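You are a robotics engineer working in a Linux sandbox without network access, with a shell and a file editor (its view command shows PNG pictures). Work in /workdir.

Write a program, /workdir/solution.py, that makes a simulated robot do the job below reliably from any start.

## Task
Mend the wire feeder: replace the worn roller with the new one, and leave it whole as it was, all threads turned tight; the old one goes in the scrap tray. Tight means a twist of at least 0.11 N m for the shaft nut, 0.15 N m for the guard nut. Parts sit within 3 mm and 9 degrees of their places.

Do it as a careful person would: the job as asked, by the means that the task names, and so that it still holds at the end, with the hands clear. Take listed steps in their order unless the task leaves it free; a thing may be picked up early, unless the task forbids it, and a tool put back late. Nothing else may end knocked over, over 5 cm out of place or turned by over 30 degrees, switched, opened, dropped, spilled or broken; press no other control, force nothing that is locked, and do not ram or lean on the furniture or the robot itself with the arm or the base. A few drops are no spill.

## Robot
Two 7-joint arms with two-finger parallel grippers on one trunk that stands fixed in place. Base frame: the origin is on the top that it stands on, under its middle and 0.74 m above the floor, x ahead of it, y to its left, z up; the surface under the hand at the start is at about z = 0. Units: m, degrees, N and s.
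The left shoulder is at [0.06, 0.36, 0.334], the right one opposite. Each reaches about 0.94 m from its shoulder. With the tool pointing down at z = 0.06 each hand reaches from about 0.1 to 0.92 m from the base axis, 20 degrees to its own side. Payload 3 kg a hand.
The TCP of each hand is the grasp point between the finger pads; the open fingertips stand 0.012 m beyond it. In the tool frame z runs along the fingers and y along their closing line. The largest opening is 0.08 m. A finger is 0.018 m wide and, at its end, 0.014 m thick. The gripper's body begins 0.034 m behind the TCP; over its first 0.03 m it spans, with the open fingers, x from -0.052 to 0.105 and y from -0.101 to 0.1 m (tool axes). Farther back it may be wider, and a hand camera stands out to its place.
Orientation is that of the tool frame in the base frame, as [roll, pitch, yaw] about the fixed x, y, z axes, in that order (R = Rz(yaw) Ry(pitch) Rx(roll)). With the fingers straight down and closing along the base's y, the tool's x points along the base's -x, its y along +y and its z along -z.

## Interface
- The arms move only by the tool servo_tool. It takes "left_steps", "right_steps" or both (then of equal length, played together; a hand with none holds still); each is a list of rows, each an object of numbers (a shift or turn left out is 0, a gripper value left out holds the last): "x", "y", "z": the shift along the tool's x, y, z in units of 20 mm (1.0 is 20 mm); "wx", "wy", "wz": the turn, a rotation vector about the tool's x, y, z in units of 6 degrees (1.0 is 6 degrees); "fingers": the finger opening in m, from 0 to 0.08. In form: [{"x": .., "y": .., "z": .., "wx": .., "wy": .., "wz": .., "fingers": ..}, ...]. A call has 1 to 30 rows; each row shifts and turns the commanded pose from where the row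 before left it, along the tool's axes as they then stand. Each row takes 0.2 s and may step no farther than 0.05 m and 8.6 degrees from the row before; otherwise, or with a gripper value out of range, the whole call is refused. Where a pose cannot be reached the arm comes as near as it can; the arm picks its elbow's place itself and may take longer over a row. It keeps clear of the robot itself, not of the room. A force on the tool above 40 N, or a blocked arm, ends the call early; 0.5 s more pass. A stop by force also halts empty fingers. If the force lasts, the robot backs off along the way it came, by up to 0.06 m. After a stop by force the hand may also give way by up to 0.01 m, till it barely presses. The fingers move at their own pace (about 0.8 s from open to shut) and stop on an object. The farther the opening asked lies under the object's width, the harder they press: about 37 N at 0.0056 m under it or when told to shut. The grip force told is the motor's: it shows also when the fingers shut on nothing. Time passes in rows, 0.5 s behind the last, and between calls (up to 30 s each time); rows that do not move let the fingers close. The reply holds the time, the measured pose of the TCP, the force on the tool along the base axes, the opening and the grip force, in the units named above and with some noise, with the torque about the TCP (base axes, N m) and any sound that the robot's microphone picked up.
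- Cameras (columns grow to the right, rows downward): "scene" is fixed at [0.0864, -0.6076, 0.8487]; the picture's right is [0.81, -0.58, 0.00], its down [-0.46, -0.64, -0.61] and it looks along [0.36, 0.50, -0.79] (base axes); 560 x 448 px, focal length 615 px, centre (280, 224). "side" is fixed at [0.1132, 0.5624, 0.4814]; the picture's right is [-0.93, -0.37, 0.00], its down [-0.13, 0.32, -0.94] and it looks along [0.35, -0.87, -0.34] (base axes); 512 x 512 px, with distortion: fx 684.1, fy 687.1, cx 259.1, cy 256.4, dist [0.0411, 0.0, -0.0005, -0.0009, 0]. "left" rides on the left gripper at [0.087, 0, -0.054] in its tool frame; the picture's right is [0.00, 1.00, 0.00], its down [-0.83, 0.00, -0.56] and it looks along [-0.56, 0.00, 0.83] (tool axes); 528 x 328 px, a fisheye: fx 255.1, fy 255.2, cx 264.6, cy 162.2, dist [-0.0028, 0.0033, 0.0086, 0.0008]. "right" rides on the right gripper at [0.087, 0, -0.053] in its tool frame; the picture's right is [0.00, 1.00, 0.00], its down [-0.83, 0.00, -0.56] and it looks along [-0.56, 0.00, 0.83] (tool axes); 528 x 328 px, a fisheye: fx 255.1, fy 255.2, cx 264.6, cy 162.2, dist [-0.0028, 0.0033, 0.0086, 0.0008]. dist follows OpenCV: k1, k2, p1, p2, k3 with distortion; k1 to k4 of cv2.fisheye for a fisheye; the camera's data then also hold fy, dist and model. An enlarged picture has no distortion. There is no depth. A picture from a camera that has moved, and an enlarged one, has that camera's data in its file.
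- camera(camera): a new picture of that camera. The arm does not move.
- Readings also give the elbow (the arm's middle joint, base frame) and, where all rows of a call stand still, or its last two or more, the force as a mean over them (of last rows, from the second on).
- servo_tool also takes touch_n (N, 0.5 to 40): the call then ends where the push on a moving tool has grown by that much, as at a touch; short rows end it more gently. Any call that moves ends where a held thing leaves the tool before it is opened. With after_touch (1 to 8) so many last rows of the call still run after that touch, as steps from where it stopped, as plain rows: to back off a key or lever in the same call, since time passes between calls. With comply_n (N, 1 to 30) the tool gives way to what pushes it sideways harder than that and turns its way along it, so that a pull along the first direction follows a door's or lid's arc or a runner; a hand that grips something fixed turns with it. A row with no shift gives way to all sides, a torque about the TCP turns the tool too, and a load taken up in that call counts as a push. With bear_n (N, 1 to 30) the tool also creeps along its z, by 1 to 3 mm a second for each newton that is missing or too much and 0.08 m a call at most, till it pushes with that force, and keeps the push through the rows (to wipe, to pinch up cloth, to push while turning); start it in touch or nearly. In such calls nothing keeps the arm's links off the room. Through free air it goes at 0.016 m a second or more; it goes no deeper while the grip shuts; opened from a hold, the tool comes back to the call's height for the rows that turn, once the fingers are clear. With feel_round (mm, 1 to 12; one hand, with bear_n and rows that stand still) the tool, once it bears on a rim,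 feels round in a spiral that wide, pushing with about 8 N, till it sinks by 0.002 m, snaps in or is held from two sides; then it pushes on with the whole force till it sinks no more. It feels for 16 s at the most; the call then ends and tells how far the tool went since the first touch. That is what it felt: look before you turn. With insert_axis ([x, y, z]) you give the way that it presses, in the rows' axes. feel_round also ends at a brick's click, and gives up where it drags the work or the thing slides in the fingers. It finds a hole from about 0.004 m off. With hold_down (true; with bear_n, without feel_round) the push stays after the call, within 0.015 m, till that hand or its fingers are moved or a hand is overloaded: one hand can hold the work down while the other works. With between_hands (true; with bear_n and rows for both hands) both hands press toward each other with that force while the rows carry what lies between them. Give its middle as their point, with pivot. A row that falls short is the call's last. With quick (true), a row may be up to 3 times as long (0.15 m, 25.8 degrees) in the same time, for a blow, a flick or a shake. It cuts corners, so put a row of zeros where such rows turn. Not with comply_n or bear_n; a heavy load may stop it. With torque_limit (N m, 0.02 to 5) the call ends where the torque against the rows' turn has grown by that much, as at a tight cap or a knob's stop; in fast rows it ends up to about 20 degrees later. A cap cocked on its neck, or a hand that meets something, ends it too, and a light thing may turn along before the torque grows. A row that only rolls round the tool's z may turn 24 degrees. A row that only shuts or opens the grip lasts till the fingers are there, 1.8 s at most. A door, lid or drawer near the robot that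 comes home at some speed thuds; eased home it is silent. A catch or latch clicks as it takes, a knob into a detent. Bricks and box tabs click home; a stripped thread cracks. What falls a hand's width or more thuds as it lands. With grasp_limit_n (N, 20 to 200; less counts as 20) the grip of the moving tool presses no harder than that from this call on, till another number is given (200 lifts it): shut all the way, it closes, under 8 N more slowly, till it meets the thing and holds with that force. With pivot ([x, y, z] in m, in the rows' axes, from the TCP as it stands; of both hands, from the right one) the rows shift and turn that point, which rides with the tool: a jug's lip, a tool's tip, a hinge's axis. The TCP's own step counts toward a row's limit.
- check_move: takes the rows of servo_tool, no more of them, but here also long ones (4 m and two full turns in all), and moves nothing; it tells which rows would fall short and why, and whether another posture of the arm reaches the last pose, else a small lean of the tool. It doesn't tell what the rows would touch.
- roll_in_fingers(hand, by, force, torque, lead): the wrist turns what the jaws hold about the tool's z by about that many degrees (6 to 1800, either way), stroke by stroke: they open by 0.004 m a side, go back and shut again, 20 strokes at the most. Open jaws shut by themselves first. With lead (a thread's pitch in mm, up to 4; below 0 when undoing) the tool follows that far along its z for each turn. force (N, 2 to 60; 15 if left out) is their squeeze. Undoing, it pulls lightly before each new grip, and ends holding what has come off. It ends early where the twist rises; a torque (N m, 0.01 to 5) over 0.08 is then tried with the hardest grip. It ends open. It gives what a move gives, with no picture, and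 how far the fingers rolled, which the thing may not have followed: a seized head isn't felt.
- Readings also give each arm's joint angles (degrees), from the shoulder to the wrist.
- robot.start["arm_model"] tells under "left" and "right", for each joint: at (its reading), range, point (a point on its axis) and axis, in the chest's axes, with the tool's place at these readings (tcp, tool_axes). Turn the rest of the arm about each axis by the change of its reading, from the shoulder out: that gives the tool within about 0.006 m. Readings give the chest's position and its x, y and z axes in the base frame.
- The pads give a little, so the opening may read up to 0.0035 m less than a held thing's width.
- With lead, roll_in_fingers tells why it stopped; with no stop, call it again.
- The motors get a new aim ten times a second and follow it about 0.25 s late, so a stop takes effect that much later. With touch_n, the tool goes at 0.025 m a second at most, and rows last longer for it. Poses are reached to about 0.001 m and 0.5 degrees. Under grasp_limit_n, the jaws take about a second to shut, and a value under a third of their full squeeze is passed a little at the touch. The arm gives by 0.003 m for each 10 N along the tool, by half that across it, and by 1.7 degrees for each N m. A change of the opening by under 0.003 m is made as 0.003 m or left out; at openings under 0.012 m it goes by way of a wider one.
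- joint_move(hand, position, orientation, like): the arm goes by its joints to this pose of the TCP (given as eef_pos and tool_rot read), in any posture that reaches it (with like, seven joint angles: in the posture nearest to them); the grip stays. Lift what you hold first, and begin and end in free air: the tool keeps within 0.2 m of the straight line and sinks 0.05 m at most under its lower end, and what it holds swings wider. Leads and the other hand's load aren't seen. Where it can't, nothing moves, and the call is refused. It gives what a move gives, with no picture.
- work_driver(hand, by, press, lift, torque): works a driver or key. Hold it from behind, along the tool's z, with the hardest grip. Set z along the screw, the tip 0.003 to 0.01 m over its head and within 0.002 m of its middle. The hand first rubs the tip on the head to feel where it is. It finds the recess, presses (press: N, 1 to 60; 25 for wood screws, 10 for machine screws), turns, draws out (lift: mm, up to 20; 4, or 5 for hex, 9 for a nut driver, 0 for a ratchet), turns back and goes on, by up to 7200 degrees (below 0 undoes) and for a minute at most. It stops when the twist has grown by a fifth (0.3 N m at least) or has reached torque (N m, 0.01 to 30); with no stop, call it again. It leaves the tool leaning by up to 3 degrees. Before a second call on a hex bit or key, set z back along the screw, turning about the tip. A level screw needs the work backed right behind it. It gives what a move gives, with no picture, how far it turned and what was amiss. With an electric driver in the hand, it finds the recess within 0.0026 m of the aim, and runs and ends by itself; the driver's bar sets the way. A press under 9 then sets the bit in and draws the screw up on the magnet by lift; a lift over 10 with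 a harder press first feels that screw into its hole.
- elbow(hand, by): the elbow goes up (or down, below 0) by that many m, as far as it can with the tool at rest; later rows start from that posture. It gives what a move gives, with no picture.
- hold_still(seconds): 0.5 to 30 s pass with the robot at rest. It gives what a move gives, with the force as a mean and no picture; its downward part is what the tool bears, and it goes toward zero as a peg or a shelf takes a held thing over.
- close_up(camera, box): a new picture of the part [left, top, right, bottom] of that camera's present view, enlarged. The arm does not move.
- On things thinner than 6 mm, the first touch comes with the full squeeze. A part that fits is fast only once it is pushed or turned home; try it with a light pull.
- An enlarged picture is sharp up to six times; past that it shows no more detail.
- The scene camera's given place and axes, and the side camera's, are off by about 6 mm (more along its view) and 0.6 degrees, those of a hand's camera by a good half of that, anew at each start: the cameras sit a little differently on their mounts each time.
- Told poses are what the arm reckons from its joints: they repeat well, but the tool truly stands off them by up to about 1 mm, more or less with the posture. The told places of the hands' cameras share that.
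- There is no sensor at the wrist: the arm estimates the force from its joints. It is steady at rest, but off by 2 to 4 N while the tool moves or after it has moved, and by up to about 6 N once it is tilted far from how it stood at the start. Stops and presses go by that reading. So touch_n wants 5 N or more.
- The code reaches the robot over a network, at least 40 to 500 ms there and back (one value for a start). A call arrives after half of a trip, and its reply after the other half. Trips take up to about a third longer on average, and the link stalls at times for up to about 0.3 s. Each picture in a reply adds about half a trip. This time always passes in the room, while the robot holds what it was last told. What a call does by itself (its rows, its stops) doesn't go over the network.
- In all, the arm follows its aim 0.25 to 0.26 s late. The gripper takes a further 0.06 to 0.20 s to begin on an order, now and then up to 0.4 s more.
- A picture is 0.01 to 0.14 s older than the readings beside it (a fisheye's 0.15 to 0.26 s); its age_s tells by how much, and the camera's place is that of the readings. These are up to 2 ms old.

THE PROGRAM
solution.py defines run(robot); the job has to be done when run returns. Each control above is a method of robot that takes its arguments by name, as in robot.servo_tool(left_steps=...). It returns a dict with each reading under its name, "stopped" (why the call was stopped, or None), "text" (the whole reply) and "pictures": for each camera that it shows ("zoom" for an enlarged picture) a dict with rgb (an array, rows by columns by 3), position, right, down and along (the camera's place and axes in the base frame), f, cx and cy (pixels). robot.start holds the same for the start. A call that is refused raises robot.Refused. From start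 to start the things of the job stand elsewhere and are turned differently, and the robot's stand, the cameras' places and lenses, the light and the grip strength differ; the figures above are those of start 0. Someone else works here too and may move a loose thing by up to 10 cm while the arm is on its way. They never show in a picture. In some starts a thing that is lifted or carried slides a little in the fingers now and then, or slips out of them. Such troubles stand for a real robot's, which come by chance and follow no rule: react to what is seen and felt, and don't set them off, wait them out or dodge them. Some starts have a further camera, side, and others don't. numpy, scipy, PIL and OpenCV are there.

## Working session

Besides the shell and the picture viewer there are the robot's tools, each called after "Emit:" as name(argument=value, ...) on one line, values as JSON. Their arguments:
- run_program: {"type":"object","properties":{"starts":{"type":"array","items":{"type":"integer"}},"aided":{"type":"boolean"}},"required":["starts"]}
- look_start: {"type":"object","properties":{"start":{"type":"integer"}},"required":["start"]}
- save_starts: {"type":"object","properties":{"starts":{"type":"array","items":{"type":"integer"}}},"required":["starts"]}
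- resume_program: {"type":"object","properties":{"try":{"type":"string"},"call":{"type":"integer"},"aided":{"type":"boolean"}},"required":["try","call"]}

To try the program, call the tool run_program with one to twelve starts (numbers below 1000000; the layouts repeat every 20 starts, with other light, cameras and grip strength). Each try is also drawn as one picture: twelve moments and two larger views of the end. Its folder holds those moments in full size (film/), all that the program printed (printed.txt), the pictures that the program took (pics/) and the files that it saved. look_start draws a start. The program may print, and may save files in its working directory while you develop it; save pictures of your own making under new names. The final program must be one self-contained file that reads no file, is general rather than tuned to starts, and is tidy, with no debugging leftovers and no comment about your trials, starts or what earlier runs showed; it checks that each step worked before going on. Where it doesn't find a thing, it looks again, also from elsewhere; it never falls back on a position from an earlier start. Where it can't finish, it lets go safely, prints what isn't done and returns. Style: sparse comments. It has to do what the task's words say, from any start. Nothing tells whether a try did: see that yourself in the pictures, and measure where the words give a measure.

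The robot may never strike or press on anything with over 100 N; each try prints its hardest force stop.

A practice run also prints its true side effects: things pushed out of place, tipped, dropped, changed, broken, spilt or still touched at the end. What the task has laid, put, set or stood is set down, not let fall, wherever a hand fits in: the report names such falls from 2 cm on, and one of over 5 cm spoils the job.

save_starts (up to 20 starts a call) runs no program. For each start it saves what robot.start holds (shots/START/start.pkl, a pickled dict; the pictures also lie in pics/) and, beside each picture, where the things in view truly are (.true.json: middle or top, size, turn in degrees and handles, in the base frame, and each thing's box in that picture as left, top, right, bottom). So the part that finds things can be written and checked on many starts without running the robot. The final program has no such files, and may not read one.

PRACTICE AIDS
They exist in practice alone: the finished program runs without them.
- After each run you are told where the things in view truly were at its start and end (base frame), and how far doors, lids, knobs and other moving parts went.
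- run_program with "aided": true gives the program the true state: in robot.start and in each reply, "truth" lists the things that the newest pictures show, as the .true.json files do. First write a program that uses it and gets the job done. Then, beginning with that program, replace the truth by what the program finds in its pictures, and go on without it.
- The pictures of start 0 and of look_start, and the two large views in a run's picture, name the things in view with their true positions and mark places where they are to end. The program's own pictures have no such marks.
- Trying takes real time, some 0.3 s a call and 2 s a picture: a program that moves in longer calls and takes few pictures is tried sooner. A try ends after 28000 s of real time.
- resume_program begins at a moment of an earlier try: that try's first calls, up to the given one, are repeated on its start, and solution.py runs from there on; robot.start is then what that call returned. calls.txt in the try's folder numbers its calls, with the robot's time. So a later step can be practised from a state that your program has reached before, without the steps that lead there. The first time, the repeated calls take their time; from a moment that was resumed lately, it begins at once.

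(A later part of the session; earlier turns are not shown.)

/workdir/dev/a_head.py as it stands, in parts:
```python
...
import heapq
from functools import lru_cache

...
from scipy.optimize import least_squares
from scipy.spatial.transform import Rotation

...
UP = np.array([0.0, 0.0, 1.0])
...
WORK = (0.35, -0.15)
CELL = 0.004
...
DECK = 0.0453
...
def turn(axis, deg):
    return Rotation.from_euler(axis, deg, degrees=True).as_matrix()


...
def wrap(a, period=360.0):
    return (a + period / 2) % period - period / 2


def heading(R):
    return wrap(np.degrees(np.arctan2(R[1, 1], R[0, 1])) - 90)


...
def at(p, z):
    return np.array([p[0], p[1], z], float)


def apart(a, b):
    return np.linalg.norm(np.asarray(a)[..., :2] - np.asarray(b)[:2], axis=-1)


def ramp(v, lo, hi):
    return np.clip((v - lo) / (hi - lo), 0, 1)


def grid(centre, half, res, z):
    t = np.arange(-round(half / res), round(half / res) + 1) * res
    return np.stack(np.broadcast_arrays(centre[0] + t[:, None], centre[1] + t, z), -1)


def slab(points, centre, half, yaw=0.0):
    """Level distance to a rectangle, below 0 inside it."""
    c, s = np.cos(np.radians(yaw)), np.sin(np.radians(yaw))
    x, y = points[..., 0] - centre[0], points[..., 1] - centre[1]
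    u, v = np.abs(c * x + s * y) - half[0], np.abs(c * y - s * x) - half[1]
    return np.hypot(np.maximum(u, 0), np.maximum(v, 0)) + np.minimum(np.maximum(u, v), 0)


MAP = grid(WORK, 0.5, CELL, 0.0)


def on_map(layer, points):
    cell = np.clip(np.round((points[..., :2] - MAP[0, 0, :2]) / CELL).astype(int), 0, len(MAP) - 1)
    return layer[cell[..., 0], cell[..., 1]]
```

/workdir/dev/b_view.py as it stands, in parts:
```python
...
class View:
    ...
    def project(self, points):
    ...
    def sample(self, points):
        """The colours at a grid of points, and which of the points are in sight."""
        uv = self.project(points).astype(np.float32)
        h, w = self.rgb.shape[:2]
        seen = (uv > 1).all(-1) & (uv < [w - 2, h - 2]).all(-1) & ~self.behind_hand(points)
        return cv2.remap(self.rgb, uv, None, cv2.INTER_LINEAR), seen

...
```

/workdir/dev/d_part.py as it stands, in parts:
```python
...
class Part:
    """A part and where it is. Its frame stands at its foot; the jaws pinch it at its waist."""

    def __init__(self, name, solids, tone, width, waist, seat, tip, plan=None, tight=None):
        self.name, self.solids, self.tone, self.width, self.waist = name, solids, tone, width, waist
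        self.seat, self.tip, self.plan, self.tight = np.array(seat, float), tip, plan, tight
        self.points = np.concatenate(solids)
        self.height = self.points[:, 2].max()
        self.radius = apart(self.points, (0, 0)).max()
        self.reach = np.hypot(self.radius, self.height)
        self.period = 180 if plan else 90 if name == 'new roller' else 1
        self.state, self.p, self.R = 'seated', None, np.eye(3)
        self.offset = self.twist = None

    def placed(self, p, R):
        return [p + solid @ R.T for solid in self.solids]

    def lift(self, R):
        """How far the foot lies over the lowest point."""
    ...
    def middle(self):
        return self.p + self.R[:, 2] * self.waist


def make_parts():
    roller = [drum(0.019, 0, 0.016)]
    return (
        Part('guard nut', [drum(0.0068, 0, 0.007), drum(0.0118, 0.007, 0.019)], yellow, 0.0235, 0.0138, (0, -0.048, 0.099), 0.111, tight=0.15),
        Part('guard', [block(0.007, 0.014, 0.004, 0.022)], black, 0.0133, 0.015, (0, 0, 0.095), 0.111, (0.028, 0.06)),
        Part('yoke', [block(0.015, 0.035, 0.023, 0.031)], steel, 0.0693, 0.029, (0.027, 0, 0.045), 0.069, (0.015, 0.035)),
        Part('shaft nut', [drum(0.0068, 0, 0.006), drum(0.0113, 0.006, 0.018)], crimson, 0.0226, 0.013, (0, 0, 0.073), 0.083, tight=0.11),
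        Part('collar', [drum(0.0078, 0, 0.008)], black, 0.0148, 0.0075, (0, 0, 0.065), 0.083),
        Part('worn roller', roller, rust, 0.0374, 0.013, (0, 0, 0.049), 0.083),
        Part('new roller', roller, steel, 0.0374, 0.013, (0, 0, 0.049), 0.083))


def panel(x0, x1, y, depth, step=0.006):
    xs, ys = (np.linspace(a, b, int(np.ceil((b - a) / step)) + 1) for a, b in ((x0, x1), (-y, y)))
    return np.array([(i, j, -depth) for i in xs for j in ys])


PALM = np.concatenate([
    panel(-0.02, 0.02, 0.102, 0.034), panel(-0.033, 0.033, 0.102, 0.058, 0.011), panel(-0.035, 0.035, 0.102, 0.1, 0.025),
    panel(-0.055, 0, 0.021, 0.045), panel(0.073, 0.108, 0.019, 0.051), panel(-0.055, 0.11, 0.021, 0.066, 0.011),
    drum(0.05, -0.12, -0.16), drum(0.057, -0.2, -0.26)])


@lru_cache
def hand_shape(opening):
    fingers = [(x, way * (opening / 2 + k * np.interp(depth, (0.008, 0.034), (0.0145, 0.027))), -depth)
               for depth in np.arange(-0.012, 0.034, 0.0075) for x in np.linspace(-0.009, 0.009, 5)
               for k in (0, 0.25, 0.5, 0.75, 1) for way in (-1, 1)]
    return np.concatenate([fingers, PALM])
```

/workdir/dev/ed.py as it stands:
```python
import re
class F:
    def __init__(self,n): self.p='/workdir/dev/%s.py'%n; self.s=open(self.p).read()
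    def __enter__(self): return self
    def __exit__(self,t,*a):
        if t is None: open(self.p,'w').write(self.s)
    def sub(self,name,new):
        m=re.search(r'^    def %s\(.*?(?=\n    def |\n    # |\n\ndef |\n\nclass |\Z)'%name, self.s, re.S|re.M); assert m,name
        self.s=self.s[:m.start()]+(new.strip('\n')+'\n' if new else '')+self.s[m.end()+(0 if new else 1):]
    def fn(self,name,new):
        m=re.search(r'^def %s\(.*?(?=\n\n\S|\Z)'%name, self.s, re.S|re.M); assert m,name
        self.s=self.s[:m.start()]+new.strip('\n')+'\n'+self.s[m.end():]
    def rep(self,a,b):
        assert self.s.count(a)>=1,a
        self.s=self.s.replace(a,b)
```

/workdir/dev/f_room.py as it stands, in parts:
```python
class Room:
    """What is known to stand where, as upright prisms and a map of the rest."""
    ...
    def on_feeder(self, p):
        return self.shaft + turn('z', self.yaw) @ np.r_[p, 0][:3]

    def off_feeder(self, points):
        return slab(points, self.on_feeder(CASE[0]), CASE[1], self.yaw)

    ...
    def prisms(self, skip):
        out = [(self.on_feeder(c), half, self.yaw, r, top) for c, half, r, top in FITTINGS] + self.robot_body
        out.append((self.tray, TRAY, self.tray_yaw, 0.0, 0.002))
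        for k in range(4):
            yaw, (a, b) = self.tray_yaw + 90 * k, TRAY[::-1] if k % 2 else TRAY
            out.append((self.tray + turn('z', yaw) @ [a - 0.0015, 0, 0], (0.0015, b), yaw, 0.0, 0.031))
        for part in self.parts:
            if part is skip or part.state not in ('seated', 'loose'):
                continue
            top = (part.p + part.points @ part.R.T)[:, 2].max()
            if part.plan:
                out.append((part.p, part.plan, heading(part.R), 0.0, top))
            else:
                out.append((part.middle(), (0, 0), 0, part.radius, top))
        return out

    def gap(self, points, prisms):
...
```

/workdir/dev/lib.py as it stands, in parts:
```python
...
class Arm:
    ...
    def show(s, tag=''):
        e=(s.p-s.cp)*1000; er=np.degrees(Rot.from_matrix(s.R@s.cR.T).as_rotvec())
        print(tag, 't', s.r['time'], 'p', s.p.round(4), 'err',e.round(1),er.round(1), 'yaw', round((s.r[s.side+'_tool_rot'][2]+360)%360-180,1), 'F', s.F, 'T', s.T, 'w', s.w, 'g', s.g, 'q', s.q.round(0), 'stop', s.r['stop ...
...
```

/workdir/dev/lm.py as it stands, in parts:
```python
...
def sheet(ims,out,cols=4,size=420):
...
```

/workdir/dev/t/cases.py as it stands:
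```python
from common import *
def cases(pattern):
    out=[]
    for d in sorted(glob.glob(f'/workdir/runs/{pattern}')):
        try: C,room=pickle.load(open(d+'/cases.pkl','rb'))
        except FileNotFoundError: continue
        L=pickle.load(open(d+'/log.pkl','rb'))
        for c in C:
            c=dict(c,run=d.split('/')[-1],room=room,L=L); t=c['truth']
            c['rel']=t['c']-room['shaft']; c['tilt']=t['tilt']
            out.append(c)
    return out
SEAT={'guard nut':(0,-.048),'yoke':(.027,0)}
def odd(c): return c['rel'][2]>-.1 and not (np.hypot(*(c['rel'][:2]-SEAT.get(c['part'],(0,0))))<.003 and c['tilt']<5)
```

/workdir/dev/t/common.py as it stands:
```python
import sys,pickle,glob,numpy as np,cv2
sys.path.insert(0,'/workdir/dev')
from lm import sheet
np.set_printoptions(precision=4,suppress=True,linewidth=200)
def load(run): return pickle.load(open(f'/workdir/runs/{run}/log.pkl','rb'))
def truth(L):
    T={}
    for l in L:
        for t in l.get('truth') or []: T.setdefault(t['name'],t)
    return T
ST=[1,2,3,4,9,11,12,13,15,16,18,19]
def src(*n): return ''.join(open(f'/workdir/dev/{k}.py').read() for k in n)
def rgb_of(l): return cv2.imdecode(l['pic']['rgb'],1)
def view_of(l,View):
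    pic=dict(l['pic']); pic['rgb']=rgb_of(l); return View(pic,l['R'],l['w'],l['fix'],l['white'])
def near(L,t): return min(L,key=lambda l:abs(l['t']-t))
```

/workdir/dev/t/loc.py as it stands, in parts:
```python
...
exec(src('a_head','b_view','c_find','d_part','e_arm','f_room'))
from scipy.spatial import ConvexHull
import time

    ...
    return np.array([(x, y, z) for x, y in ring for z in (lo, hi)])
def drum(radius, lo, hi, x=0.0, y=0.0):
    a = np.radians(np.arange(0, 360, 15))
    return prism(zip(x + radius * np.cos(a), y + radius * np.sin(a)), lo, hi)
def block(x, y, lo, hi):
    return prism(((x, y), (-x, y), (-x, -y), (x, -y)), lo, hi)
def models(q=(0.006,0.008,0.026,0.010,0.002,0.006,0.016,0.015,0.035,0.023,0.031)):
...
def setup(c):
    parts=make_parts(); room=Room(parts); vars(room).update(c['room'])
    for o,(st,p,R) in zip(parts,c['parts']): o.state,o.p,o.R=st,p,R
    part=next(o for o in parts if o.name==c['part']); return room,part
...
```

View /workdir/m1.png

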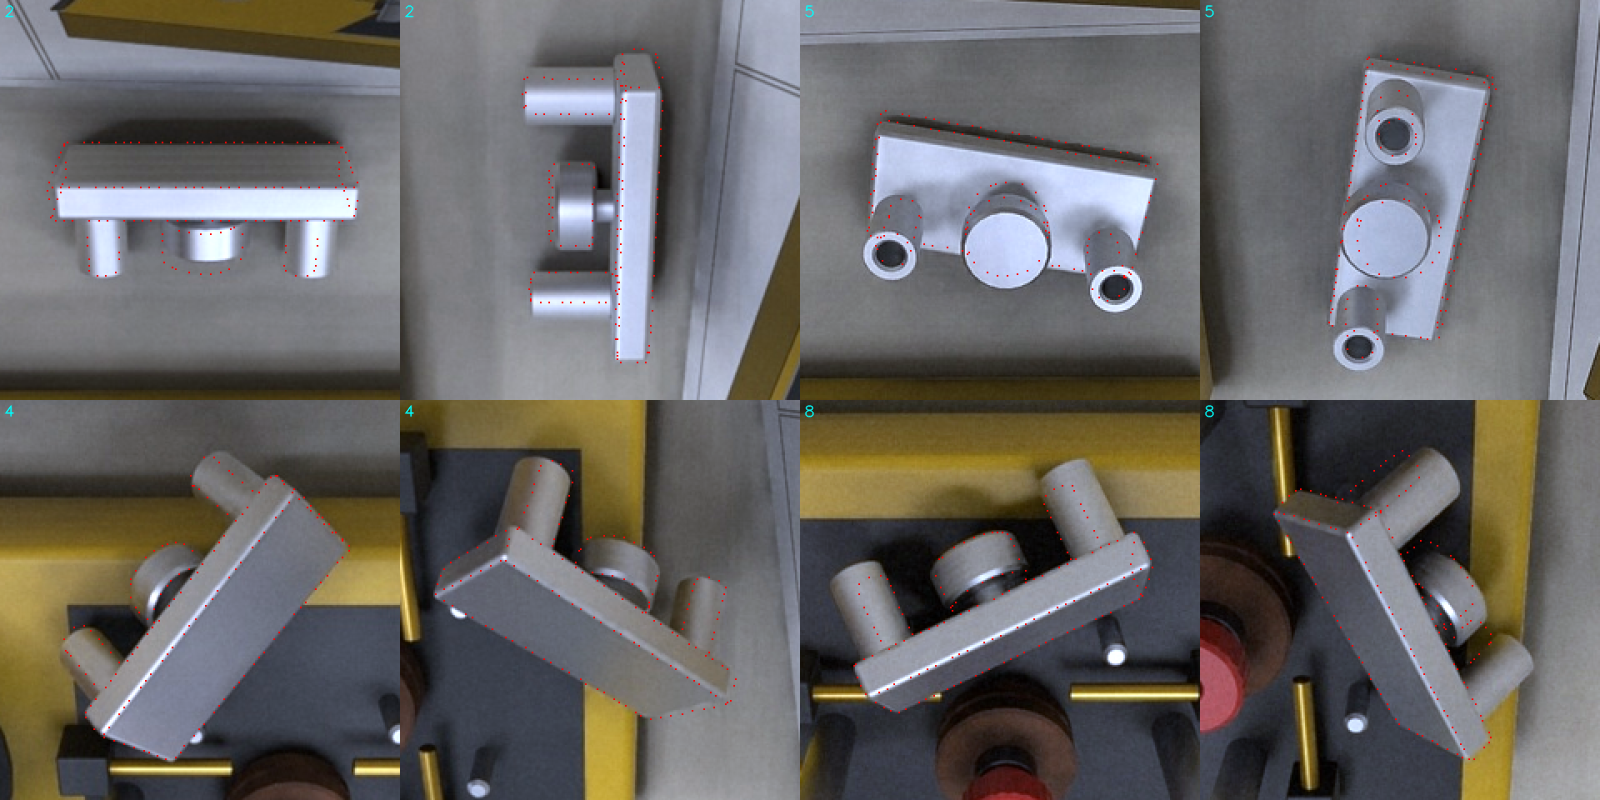

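```bash
cd /workdir; python3 - <<'E'
import sys; sys.path.insert(0,'/workdir/dev')
from ed import F
with F('a_head') as f:
    f.rep('from functools import lru_cache','from functools import cached_property, lru_cache')
    f.rep('from scipy.spatial.transform','from scipy.spatial import ConvexHull\nfrom scipy.spatial.transform')
    f.rep('MAP = grid(WORK, 0.5, CELL, 0.0)\n','''def sphere(n):
    """Directions spread evenly."""
    k = np.arange(n)
    z = 1 - (2 * k + 1) / n
    return np.c_[np.sqrt(1 - z * z)[:, None] * np.c_[np.cos(2.39996 * k), np.sin(2.39996 * k)], z].astype(np.float32)


MAP = grid(WORK, 0.5, CELL, 0.0)
SIGHTS = sphere(300)
''')
    f.fn('on_map','''def on_map(layer, points, corner=MAP[0, 0], res=CELL):
    cell = np.clip(((points[..., :2] - corner[:2]) / res + 0.5).astype(int), 0, len(layer) - 1)
    return layer[cell[..., 0], cell[..., 1]]''')
with F('b_view') as f:
    f.s=f.s.rstrip('\n')+'''

    @cached_property
    def edges(self):
        """How many pixels it is to the nearest crisp edge, for each of eight directions."""
        image = self.rgb @ np.float32([[1 / 3, 0.4, 0.25], [1 / 3, -0.4, 0.25], [1 / 3, 0, -0.5]])
        fine, broad = (np.array(np.gradient(cv2.GaussianBlur(image, (0, 0), s), axis=(0, 1))) for s in (1.3, 5.2))
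        slope = np.hypot(*fine) + 1e-9
        crisp = np.maximum(slope - 0.7 * np.hypot(*broad), 0)
        grain = max(np.percentile(slope.max(-1), 30), 0.001)
        dy, dx = np.take_along_axis(fine * crisp / slope, crisp.argmax(-1)[None, ..., None], -1)[..., 0] * 10 / grain
        edge = cv2.Canny(dx.astype(np.int16), dy.astype(np.int16), 22, 40, L2gradient=True) > 0
        way = np.degrees(np.arctan2(dx, -dy))
        far = np.float32([distance_transform_edt(~edge | (np.abs(wrap(way - 22.5 * k, 180)) > 22)) for k in range(8)])
        far[:, [0, -1]] = far[:, :, [0, -1]] = 1000
        return far

    def misses(self, part, feet, turns):
        """For each of many poses, how far the points of the part's outline lie from edges that run their way."""
        A = (turns.transpose(0, 2, 1) @ self.R).astype(np.float32)
        b = ((feet - self.p) @ self.R).astype(np.float32)[:, None]
        points, tangents = part.outlines[:, (-(A * b).sum(-1) @ SIGHTS.T).argmax(1)] @ A
        points += b
        depth, f = points[..., 2], np.float32(self.pic['f'])
        x, y = points[..., 0] / depth, points[..., 1] / depth
        way = np.arctan2(tangents[..., 1] - y * tangents[..., 2], tangents[..., 0] - x * tangents[..., 2])
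        u = np.clip((f * x + (self.pic['cx'] + 0.5)).astype(int), 0, self.rgb.shape[1] - 1)
        v = np.clip((f * y + (self.pic['cy'] + 0.5)).astype(int), 0, self.rgb.shape[0] - 1)
        return self.edges[(way * (8 / np.pi) + 8.5).astype(int) % 8, v, u] * depth / f
'''
with F('c_find') as f:
    f.s=f.s.rstrip('\n')+'''


def fit_pose(views, part, near, span, relief):
    """Score, foot and turn of the part, lying any way round, where its edges fit those in the views best."""
    rng = np.random.default_rng(0)
    middle = UP * part.height / 2
    corners = np.concatenate([s if len(s) == 8 else s.reshape(-1, 2, 3)[::3].reshape(-1, 3) for s in part.solids]) - middle
    body, size = np.r_[corners, corners / 2], np.linalg.norm(corners, axis=1).max()
    ground = grid(near, span + size + 0.02, 0.001, 0)
    heights = relief(ground)

    def score(c, R, slack):
        fit = np.mean([1 - np.minimum(view.misses(part, c - R @ middle, R) / slack, 1) ** 2 for view in views], axis=(0, 2))
        points = c[:, None] + body @ R.transpose(0, 2, 1)
        sunk = on_map(heights, points, ground[0, 0], 0.001) - points[..., 2]
        afloat = ramp(-sunk.max(1), 0.002, 0.006) * (c[:, 2] < DECK)
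        return fit - 1.5 * ramp(sunk, 0.001, slack + 0.004).mean(1) - 0.2 * afloat

    n = int(60000 * max(1.0, span / 0.02) ** 1.6)
    c, R = near + rng.uniform(-span, span, (n, 3)), Rotation.from_quat(rng.normal(size=(n, 4))).as_matrix()
    R[::8] = turn('z', rng.uniform(0, 360, (len(R[::8]), 1)))
    floor = np.minimum(on_map(heights, c, ground[0, 0], 0.001), DECK)
    c[:, 2] = floor - (R[:, 2] @ corners.T).min(1) + np.maximum(0, rng.uniform(-1, 1, n)) * (0.01 + 1.2 * floor)
    for slack, n in ((0.005, 3000), (0.004, 1500), (0.003, 600), (0.002, 200), (0.0013, 80), (0.001, 30)):
        s = np.concatenate([score(c[i:i + 3000], R[i:i + 3000], slack) for i in range(0, len(c), 3000)])
        best = np.argsort(-s)[:n]
        c, R, s = c[best], R[best], s[best]
        for _ in range(12 if n > 500 else 40):
            shift, swing = slack * rng.uniform(0.1, 0.6, (n, 1)) * rng.normal(size=(2, n, 3))
            c2, R2 = c + shift, Rotation.from_rotvec(1.5 * swing / size).as_matrix() @ R
            s2 = score(c2, R2, slack)
            gain = s2 > s
            c[gain], R[gain], s[gain] = c2[gain], R2[gain], s2[gain]
    k = s.argmax()
    return s[k], c[k] - R[k] @ middle, R[k]
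'''
with F('d_part') as f:
    f.fn('drum','''def drum(radius, lo, hi, x=0.0, y=0.0):
    a = np.radians(np.arange(0, 360, 15))
    return np.array([(x + radius * np.cos(k), y + radius * np.sin(k), z) for k in a for z in (lo, hi)])''')
    f.fn('block','''def block(x, y, lo, hi):
    return np.array([(i, j, z) for i, j in ((x, y), (-x, y), (-x, -y), (x, -y)) for z in (lo, hi)])''')
    f.rep('''        return self.p + self.R[:, 2] * self.waist
''','''        return self.p + self.R[:, 2] * self.waist

    @cached_property
    def wires(self):
        """Points along all edges, their tangents, and the outward normals of those on a drum's side."""
        out = []
        for solid in self.solids:
            for i, a in enumerate(solid):
                for b, side in ((solid[i - 2], False), (solid[i - 1], True))[:1 + i % 2]:
                    n = int(np.ceil(np.linalg.norm(b - a) / 0.002))
                    radial = at(a - solid.mean(0), 0) * (side and len(solid) > 8)
                    out += [(a + (k + 0.5) * (b - a) / n, (b - a) / n, radial / (apart(radial, (0, 0)) + 1e-9)) for k in range(n)]
        return np.array(out).transpose(1, 0, 2)

    @cached_property
    def outlines(self):
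        """For each of the SIGHTS, points and tangents spread evenly over the edges that show."""
        points, tangents, normals = self.wires
        hulls = [ConvexHull(solid).equations for solid in self.opaque]
        out = []
        for d in SIGHTS:
            shows = np.abs(normals @ d) <= 0.131 * apart(d, (0, 0))
            for faces in hulls:
                rate = faces[:, :3] @ d + 1e-9
                t = -(points @ faces[:, :3].T + faces[:, 3] + 0.0002) / rate
                shows &= t[:, rate > 0].min(1) < np.maximum(t[:, rate < 0].max(1), 0)
            length = np.cumsum(shows * np.linalg.norm(np.cross(tangents, d), axis=1))
            k = np.searchsorted(length, (np.arange(48) + 0.5) / 48 * length[-1])
            out.append((points[k], tangents[k]))
        return np.float32(out).swapaxes(0, 1)
''')
    f.rep('''    def __init__(self, name, solids, tone, width, waist, seat, tip, plan=None, tight=None):
        self.name, self.solids, self.tone, self.width, self.waist = name, solids, tone, width, waist
''','''    def __init__(self, name, solids, tone, width, waist, seat, tip, plan=None, tight=None, clear=()):
        self.name, self.tone, self.width, self.waist = name, tone, width, waist
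        self.opaque, self.solids = solids, [*solids, *clear]
''')
    f.rep('self.points = np.concatenate(solids)','self.points = np.concatenate(self.solids)')
    f.rep('for solid in self.solids]\n\n    def lift','for solid in self.opaque]\n\n    def lift')
    f.fn('make_parts','''def make_parts():
    roller = [drum(0.019, 0, 0.016)]
    yoke = [block(0.015, 0.035, 0.023, 0.031), drum(0.01, 0.007, 0.016, 0.002),
            drum(0.0055, 0, 0.023, 0.008, 0.026), drum(0.0055, 0, 0.023, 0.008, -0.026)]
    return (
        Part('guard nut', [drum(0.0068, 0, 0.007), drum(0.0118, 0.007, 0.019)], yellow, 0.0235, 0.0138,
             (0, -0.048, 0.099), 0.111, tight=0.15),
        Part('guard', [block(0.007, 0.014, 0.004, 0.022)], black, 0.0133, 0.015,
             (0, 0, 0.095), 0.111, (0.028, 0.06), clear=[block(0.028, 0.06, 0, 0.004)]),
        Part('yoke', yoke, steel, 0.0693, 0.029, (0.027, 0, 0.045), 0.069, (0.015, 0.035)),
        Part('shaft nut', [drum(0.0068, 0, 0.006), drum(0.0113, 0.006, 0.018)], crimson, 0.0226, 0.013,
             (0, 0, 0.073), 0.083, tight=0.11),
        Part('collar', [drum(0.0078, 0, 0.008)], black, 0.0148, 0.0075, (0, 0, 0.065), 0.083),
        Part('worn roller', roller, rust, 0.0374, 0.013, (0, 0, 0.049), 0.083),
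        Part('new roller', roller, steel, 0.0374, 0.013, (0, 0, 0.049), 0.083))''')
    f.rep('self.reach = np.hypot(self.radius, self.height)','self.reach = np.linalg.norm(np.concatenate(solids), axis=1).max()')
with F('f_room') as f:
    f.rep('''            top = (part.p + part.points @ part.R.T)[:, 2].max()
            if part.plan:
                out.append((part.p, part.plan, heading(part.R), 0.0, top))
            else:
                out.append((part.middle(), (0, 0), 0, part.radius, top))
        return out
''','''            for solid in part.solids:
                points = part.p + solid @ part.R.T
                centre, sides, yaw = cv2.minAreaRect(np.float32(points[:, :2] * 1000))
                half = np.array(sides) / 2000
                r = half.min() * (len(solid) > 8 and abs(part.R[2, 2]) > 0.9)
                out.append((np.array(centre) / 1000, half - r, yaw, r, points[:, 2].max()))
        return out

    def relief(self, points, skip, margin):
        """The height of whatever stands within a margin of each point."""
        top = DECK * (self.off_feeder(points) < margin)
        for c, half, yaw, r, z in self.prisms(skip):
            top = np.maximum(top, z * (slab(points, c, half, yaw) < r + margin))
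        return top
''')
E
cat > dev/t/loc3.py <<'E'
from cases import *
import time
exec(src('a_head','b_view','c_find','d_part','e_arm','f_room'))
PARTS=make_parts()
def setup(c):
    room=Room(PARTS); vars(room).update(c['room'])
    for o,(st,p,R) in zip(PARTS,c['parts']): o.state,o.p,o.R=st,p,R
    return room,next(o for o in PARTS if o.name==c['part'])
def draw(view,part,p,R):
    im=np.clip(view.rgb*140,0,255).astype(np.uint8); d=R.T@(view.p-p)
    for a,b in view.project(p+part.outlines[0,(SIGHTS@d).argmax()]@R.T): cv2.circle(im,(int(a),int(b)),2,(0,255,0),-1)
    return im
if __name__=='__main__':
    wide=len(sys.argv)>2
    C=[c for c in cases(sys.argv[1]) if odd(c) and (not wide or c['rel'][2]>.04)]
    ims=[]; rng=np.random.default_rng(1); bad=0
    for c in C:
        room,part=setup(c); views=[view_of(c['L'][c['n0']+k],View) for k in(3,4,5)]
        t=time.time(); near,span=(room.on_feeder((.012,0)),.07) if wide else (c['truth']['c']+rng.uniform(-.01,.01,3),0.02)
        s,p,R=fit_pose(views,part,near,span,lambda q:room.relief(q,part,-0.0015))
        tilt=np.degrees(np.arccos(R[2,2])); sym=len(part.solids)==1
        et=min(abs(tilt-c['tilt']),abs(180-tilt-c['tilt']) if sym else 999); ep=np.linalg.norm(p+R[:,2]*part.height/2-c['truth']['c'])*1e3
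        ok=ep<3 and et<10; bad+=not ok
        print(c['run'][-3:],part.name[:4]+part.name[-3:],'%.2f e%.1f %d/%d'%(s,ep,tilt,c['tilt']),'' if ok else 'BAD',end='| ')
        if not ok: ims.append((c['run'][-3:]+part.name,draw(views[1],part,p,R)))
    print(bad,time.time()-t)
    if ims: sheet(ims[:15],'/workdir/m%d.png'%(1+wide),5,310)
E
cd dev/t; export OMP_NUM_THREADS=1 OPENBLAS_NUM_THREADS=1; (python3 loc3.py '034*' > a.txt 2>&1 &  python3 loc3.py '034*' w > b.txt 2>&1; wait); cat a.txt; echo; cat b.txt
```

```text
200 guarnut 0.86 e0.4 179/180 | 200 guarard 0.61 e3.0 1/0 BAD| 200 yokeoke 0.68 e1.1 24/23 | 200 shafnut 0.88 e1.0 3/0 | 200 new ler 0.77 e0.9 6/0 | 201 guarnut 0.79 e1.6 177/180 | 201 guarard 0.81 e1.3 0/0 | 201 shafnut 0.62 e1.9 94/90 | 201 new ler 0.86 e8.6 149/0 BAD| 202 guarnut 0.82 e0.5 3/0 | 202 guarard 0.76 e0.6 179/180 | 202 yokeoke 0.65 e0.9 15/10 | 202 shafnut 0.89 e0.9 4/0 | 202 new ler 0.79 e1.0 1/180 | 203 guarnut 0.74 e1.5 57/55 | 203 guarard 0.77 e1.1 178/180 | 203 yokeoke 0.53 e1.4 90/91 | 203 colllar 0.84 e1.6 46/52 | 203 wornler 0.75 e0.7 91/90 | 203 new ler 0.83 e1.4 0/0 | 204 guarard 0.74 e0.5 179/180 | 204 yokeoke 0.59 e1.7 9/10 | 204 new ler 0.78 e1.3 5/0 | 205 guarnut 0.82 e0.5 179/180 | 205 guarard 0.70 e1.6 17/17 | 205 new ler 0.81 e0.7 1/0 | 206 guarnut 0.88 e0.8 4/0 | 206 guarard 0.70 e1.0 9/9 | 206 yokeoke 0.63 e1.9 37/36 | 206 shafnut 0.88 e0.9 5/0 | 206 colllar 0.71 e1.6 89/90 | 206 wornler 0.81 e0.5 178/180 | 206 new ler 0.78 e0.3 176/0 | 207 guarnut 0.77 e1.9 56/55 | 207 guarard 0.57 e2.7 142/139 | 207 yokeoke 0.59 e2.7 178/180 | 207 shafnut 0.74 e1.4 57/53 | 207 colllar 0.88 e1.6 0/0 | 207 wornler 0.76 e2.2 141/38 | 207 new ler 0.75 e2.2 1/0 | 208 guarnut 0.70 e1.5 91/90 | 208 guarard 0.72 e1.3 8/9 | 208 yokeoke 0.60 e1.3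 34/32 | 208 shafnut 0.74 e1.6 91/90 | 208 colllar 0.85 e1.5 178/180 | 208 wornler 0.69 e0.5 40/139 | 208 new ler 0.77 e1.8 178/180 | 209 guarnut 0.86 e1.1 5/0 | 209 guarard 0.71 e0.5 0/0 | 209 yokeoke 0.61 e1.5 1/0 | 209 shafnut 0.79 e0.2 179/180 | 209 colllar 0.87 e1.1 178/0 | 209 new ler 0.88 e5.4 161/0 BAD| 210 guarard 0.68 e0.9 0/0 | 210 yokeoke 0.65 e0.5 54/53 | 210 shafnut 0.82 e0.6 3/0 | 210 colllar 0.82 e0.5 177/0 | 210 new ler 0.75 e0.7 1/0 | 211 guarnut 0.78 e0.6 85/90 | 211 guarard 0.62 e0.9 23/22 | 211 new ler 0.78 e0.5 3/0 | 3 1.8353798389434814

200 yokeoke 0.66 e1.7 23/23 | 200 shafnut 0.88 e1.0 4/0 | 201 shafnut 0.62 e1.9 92/90 | 202 yokeoke 0.62 e0.9 15/10 | 202 shafnut 0.89 e0.9 5/0 | 203 colllar 0.84 e1.4 47/52 | 204 yokeoke 0.57 e1.3 9/10 | 204 new ler 0.77 e0.8 5/0 | 205 guarard 0.69 e1.2 18/17 | 206 yokeoke 0.65 e1.0 35/36 | 206 wornler 0.81 e0.3 1/180 | 207 shafnut 0.73 e1.5 56/53 | 207 colllar 0.88 e1.5 1/0 | 207 wornler 0.75 e2.4 142/38 | 208 yokeoke 0.59 e1.3 31/32 | 208 wornler 0.69 e0.5 40/139 | 209 yokeoke 0.62 e1.1 3/0 | 209 colllar 0.87 e1.1 178/0 | 210 yokeoke 0.66 e0.4 53/53 | 210 shafnut 0.82 e0.6 4/0 | 210 colllar 0.82 e0.3 1/0 | 211 guarard 0.64 e3.2 18/22 BAD| 1 6.604909658432007
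```

```bash
cd /workdir; cat > dev/t/chg.py <<'E'
from loc3 import *
def news(before,after):
    total,count=0,0; ims=[]
    for a,b in zip(before,after):
        fresh=((b.edges==0)&(a.edges>2.5)).any(0).astype(np.float32)
        pts=MAP+UP*0.012; uv=b.project(pts).astype(np.float32); seen=b.sample(pts)[1]
        m=cv2.remap(cv2.GaussianBlur(fresh,(0,0),2),uv,None,cv2.INTER_LINEAR)*seen
        total,count=total+m,count+seen; ims.append(fresh)
    return cv2.GaussianBlur(total/np.maximum(count,1)**0.7,(0,0),1.8),count,ims
if __name__=='__main__':
  C=[c for c in cases(sys.argv[1]) if odd(c) and c['rel'][2]<.04]; ims=[]
  for c in C:
    room,part=setup(c); L=c['L']; B=[view_of(dict(l,fix=L[c['n0']]['fix'],white=L[c['n0']]['white']),View) for l in L[:3]]; A=[view_of(l,View) for l in L[c['n0']:c['n0']+3]]
    m,count,fr=news(B,A); m0=m.copy()
    m=m*np.where(room.relief(MAP,part,0.008)>0.01,0.25,1)*(room.off_feeder(MAP)>0.004)*(room.unknown<0.03)
    found=[]
    for k in range(5):
        i=np.unravel_index(m.argmax(),m.shape); found.append((m[i],MAP[i])); m[apart(MAP,MAP[i])<0.03+part.radius]=0
    d=[apart(p,c['truth']['c'])*1e3 for s,p in found]; k=int(np.argmin(d))
    print(c['run'][-3:],part.name[:4]+part.name[-3:],'r%d d%d %.2f/%.2f'%(k,d[k],found[k][0],found[0 if k else 1][0]),end=' | ')
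    if (k or d[k]>18 or not ims) and len(ims)<12:
        im=np.dstack([np.clip(m0*2000,0,255),count*30,room.relief(MAP,part,0)*1500]).astype(np.uint8); q=((c['truth']['c'][:2]-MAP[0,0,:2])/CELL).astype(int); cv2.circle(im,(int(q[1]),int(q[0])),8,(255,255,255),1)
        ims.append((c['run'][-3:]+part.name,im[::-1,::-1]))
        im=rgb_of(L[c['n0']]).copy(); im[fr[0]>0]=(0,255,0); ims.append(('',im))
  sheet(ims,'/workdir/m1.png',4,400)
E
cd dev/t; python3 chg.py '034*'
```

```text
200 guarnut r0 d1 0.31/0.12 | 200 guarard r0 d4 0.25/0.15 | 200 new ler r2 d114 0.15/0.16 | 201 guarnut r0 d5 0.28/0.15 | 201 guarard r0 d6 0.28/0.16 | 201 new ler r0 d18 0.31/0.21 | 202 guarnut r0 d5 0.34/0.12 | 202 guarard r0 d11 0.18/0.15 | 202 new ler r0 d2 0.24/0.16 | 203 guarnut r0 d4 0.27/0.12 | 203 guarard r0 d9 0.21/0.15 | 203 yokeoke r0 d5 0.27/0.18 | 203 wornler r0 d15 0.28/0.22 | 203 new ler r0 d153 0.19/0.18 | 204 guarard r0 d13 0.19/0.15 | 205 guarnut r0 d2 0.24/0.12 | 205 new ler r0 d121 0.18/0.16 | 206 guarnut r0 d4 0.35/0.12 | 206 guarard r0 d5 0.21/0.15 | 206 shafnut r0 d1 0.31/0.23 | 206 colllar r0 d1 0.21/0.20 | 206 new ler r0 d12 0.23/0.20 | 207 guarnut r0 d2 0.30/0.15 | 207 guarard r0 d52 0.23/0.16 | 207 yokeoke r0 d22 0.34/0.18 | 207 new ler r0 d17 0.28/0.22 | 208 guarnut r0 d6 0.28/0.12 | 208 guarard r0 d4 0.21/0.16 | 208 shafnut r1 d3 0.30/0.32 | 208 colllar r1 d3 0.23/0.35 | 208 new ler r1 d18 0.28/0.33 | 209 guarnut r0 d1 0.32/0.14 | 209 guarard r0 d3 0.26/0.15 | 209 shafnut r0 d0 0.27/0.18 | 209 new ler r0 d2 0.30/0.18 | 210 guarard r0 d4 0.23/0.19 | 210 new ler r1 d19 0.18/0.19 | 211 guarnut r0 d3 0.27/0.10 | 211 new ler r0 d139 0.19/0.11 | 
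```

View /workdir/m1.png

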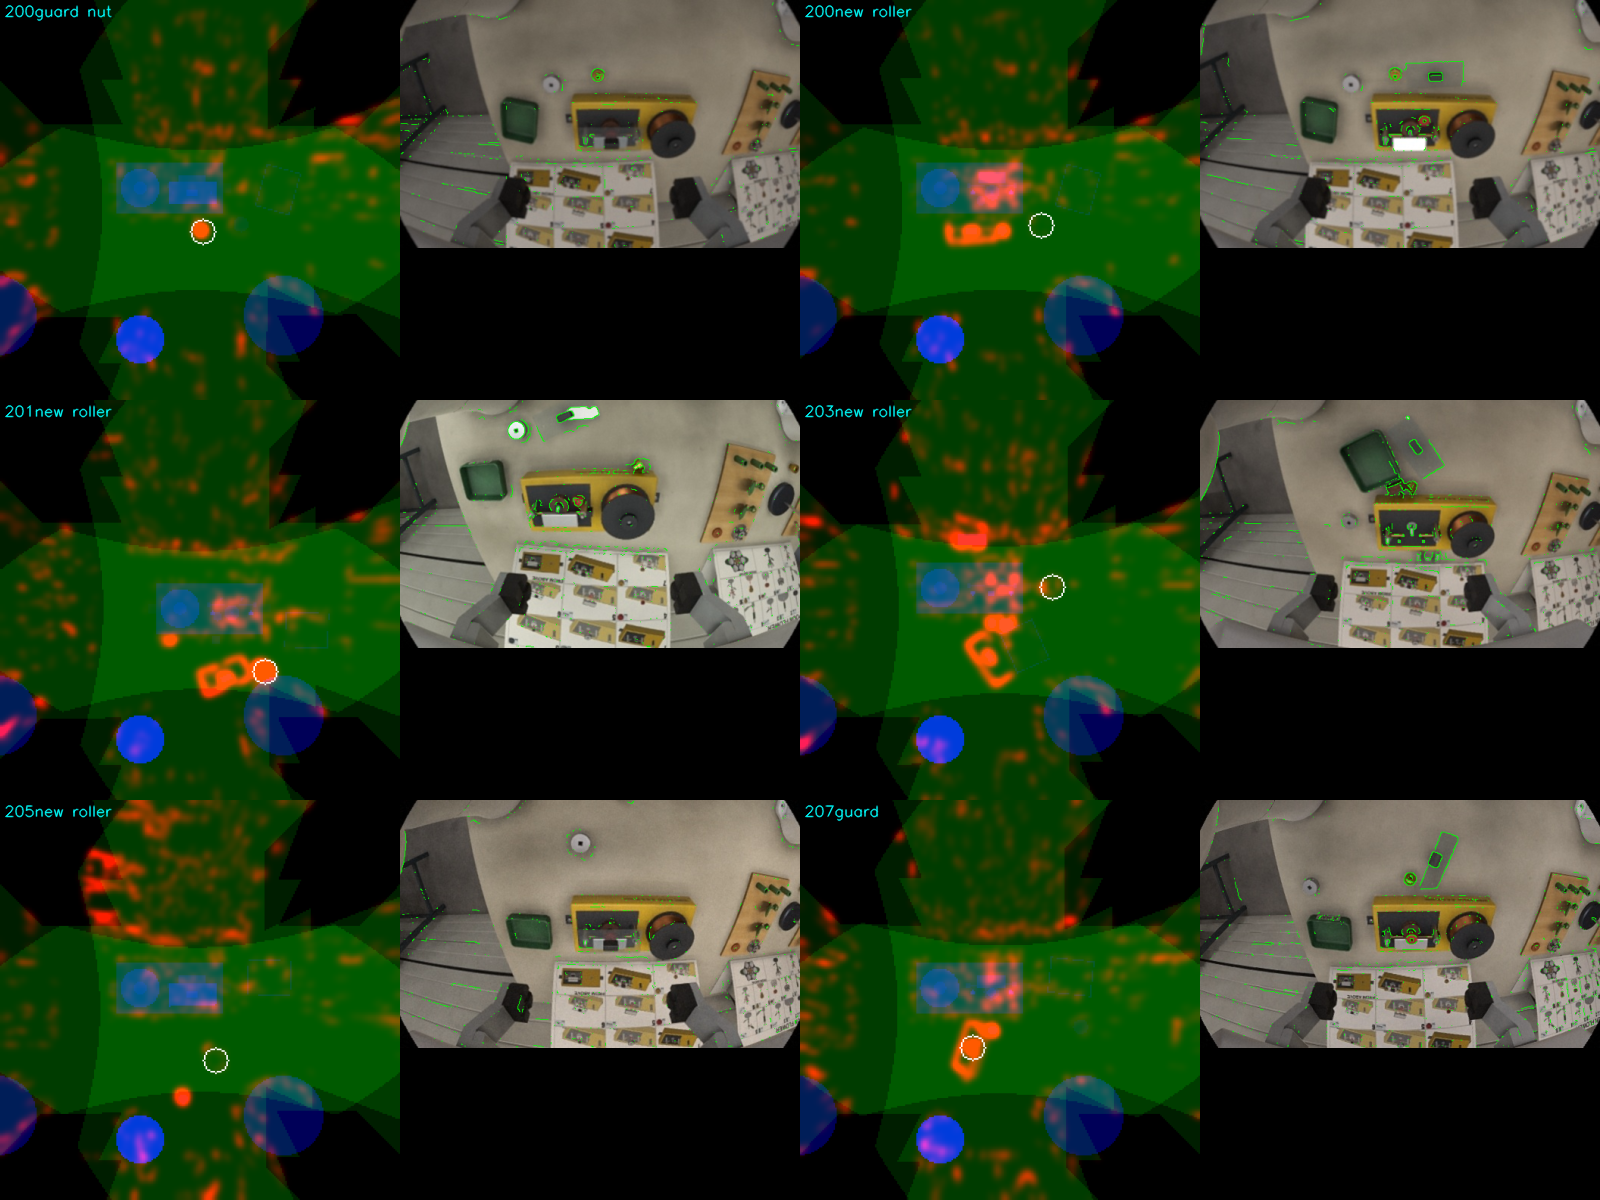

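```bash
cd /workdir/dev/t; cat > neg.py <<'E'
from loc3 import *
half=int(sys.argv[1]); C=[c for c in cases('034*') if odd(c)][half::2]; rng=np.random.default_rng(half)
res={}
for c in C:
    room,part0=setup(c); views=[view_of(c['L'][c['n0']+k],View) for k in(3,4,5)]
    if part0.name in('guard','yoke') and c['rel'][2]>.04: continue
    wide=c['rel'][2]>.04
    T=c['L'][c['n0']+5]['truth']; names={'guard': 'roller guard', 'yoke': 'pressure yoke', 'collar': 'shaft collar'}
    near=room.on_feeder((.012,0)) if wide else c['truth']['c']
    # the part of this case counts as unknown clutter
    opts=[o for o in PARTS if o is not part0 and (o.state!='seated') and apart(T[names.get(o.name,o.name)]['c'],near)>(.12 if wide else .07)] if wide else [o for o in PARTS if o is not part0]
    for o in rng.permutation(opts)[:2]:
        s,p,R=fit_pose(views,o,near,.07 if wide else .02,lambda q:room.relief(q,o,-0.0015))
        on=apart(p+R[:,2]*o.height/2,c['truth']['c'])<.012+part0.radius/2
        res.setdefault((o.name,'deck' if wide else 'table'),[]).append('%.2f%s'%(s,'@'+part0.name[:1]+part0.name[-2:] if on else ''))
for k in sorted(res): print(k,*res[k])
E
export OMP_NUM_THREADS=1 OPENBLAS_NUM_THREADS=1; (python3 neg.py 0 > a.txt 2>&1 &  python3 neg.py 1 > b.txt 2>&1; wait); cat a.txt b.txt | sort
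```

```text
('collar', 'table') 0.67@gut 0.44@grd 0.73@gut 0.46@sut 0.63@sut 0.46@gut
('collar', 'table') 0.72@gut 0.38@ner 0.64@grd 0.68 0.66@sut 0.65@ner 0.75@gut
('guard nut', 'deck') 0.43 0.46
('guard nut', 'deck') 0.44 0.75@sut
('guard nut', 'table') 0.50@grd 0.41@ner 0.33@grd 0.61@yke 0.39@ner 0.49@grd
('guard nut', 'table') 0.56 0.44@grd 0.40@car
('guard', 'deck') 0.33 0.28 0.37 0.36
('guard', 'deck') 0.34 0.35 0.32 0.30 0.38@wer 0.31@sut
('guard', 'table') 0.29@gut 0.23@ner
('guard', 'table') 0.38@gut 0.32 0.21@ner 0.30@gut 0.28
('new roller', 'deck') 0.42@sut 0.52@car
('new roller', 'deck') 0.43 0.44@sut 0.46@car 0.81@wer 0.42
('new roller', 'table') 0.33@grd 0.41@yke 0.75@wer 0.37@grd
('new roller', 'table') 0.36@grd 0.29@gut 0.33@grd 0.39@grd
('shaft nut', 'deck') 0.41@car 0.41@car
('shaft nut', 'table') 0.78@gut 0.37@ner 0.40@ner 0.88@gut 0.39@ner
('shaft nut', 'table') 0.84@gut 0.65@grd 0.70@gut 0.50@grd 0.88@gut 0.46 0.47@ner 0.47@grd 0.61@gut 0.39@ner
('worn roller', 'table') 0.38@grd 0.80@ner 0.37@yke 0.75@ner 0.34@sut
('worn roller', 'table') 0.77@ner 0.86@ner 0.33@grd 0.41@yke 0.42@car 0.78@ner 0.32@gut 0.77@ner 0.37@grd 0.36 0.87@ner
('yoke', 'deck') 0.34
('yoke', 'deck') 0.36 0.37
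('yoke', 'table') 0.37@gut 0.36@grd 0.15@car 0.27@gut 0.28@ner
('yoke', 'table') 0.39 0.34 0.26 0.48@grd 0.29@grd
```

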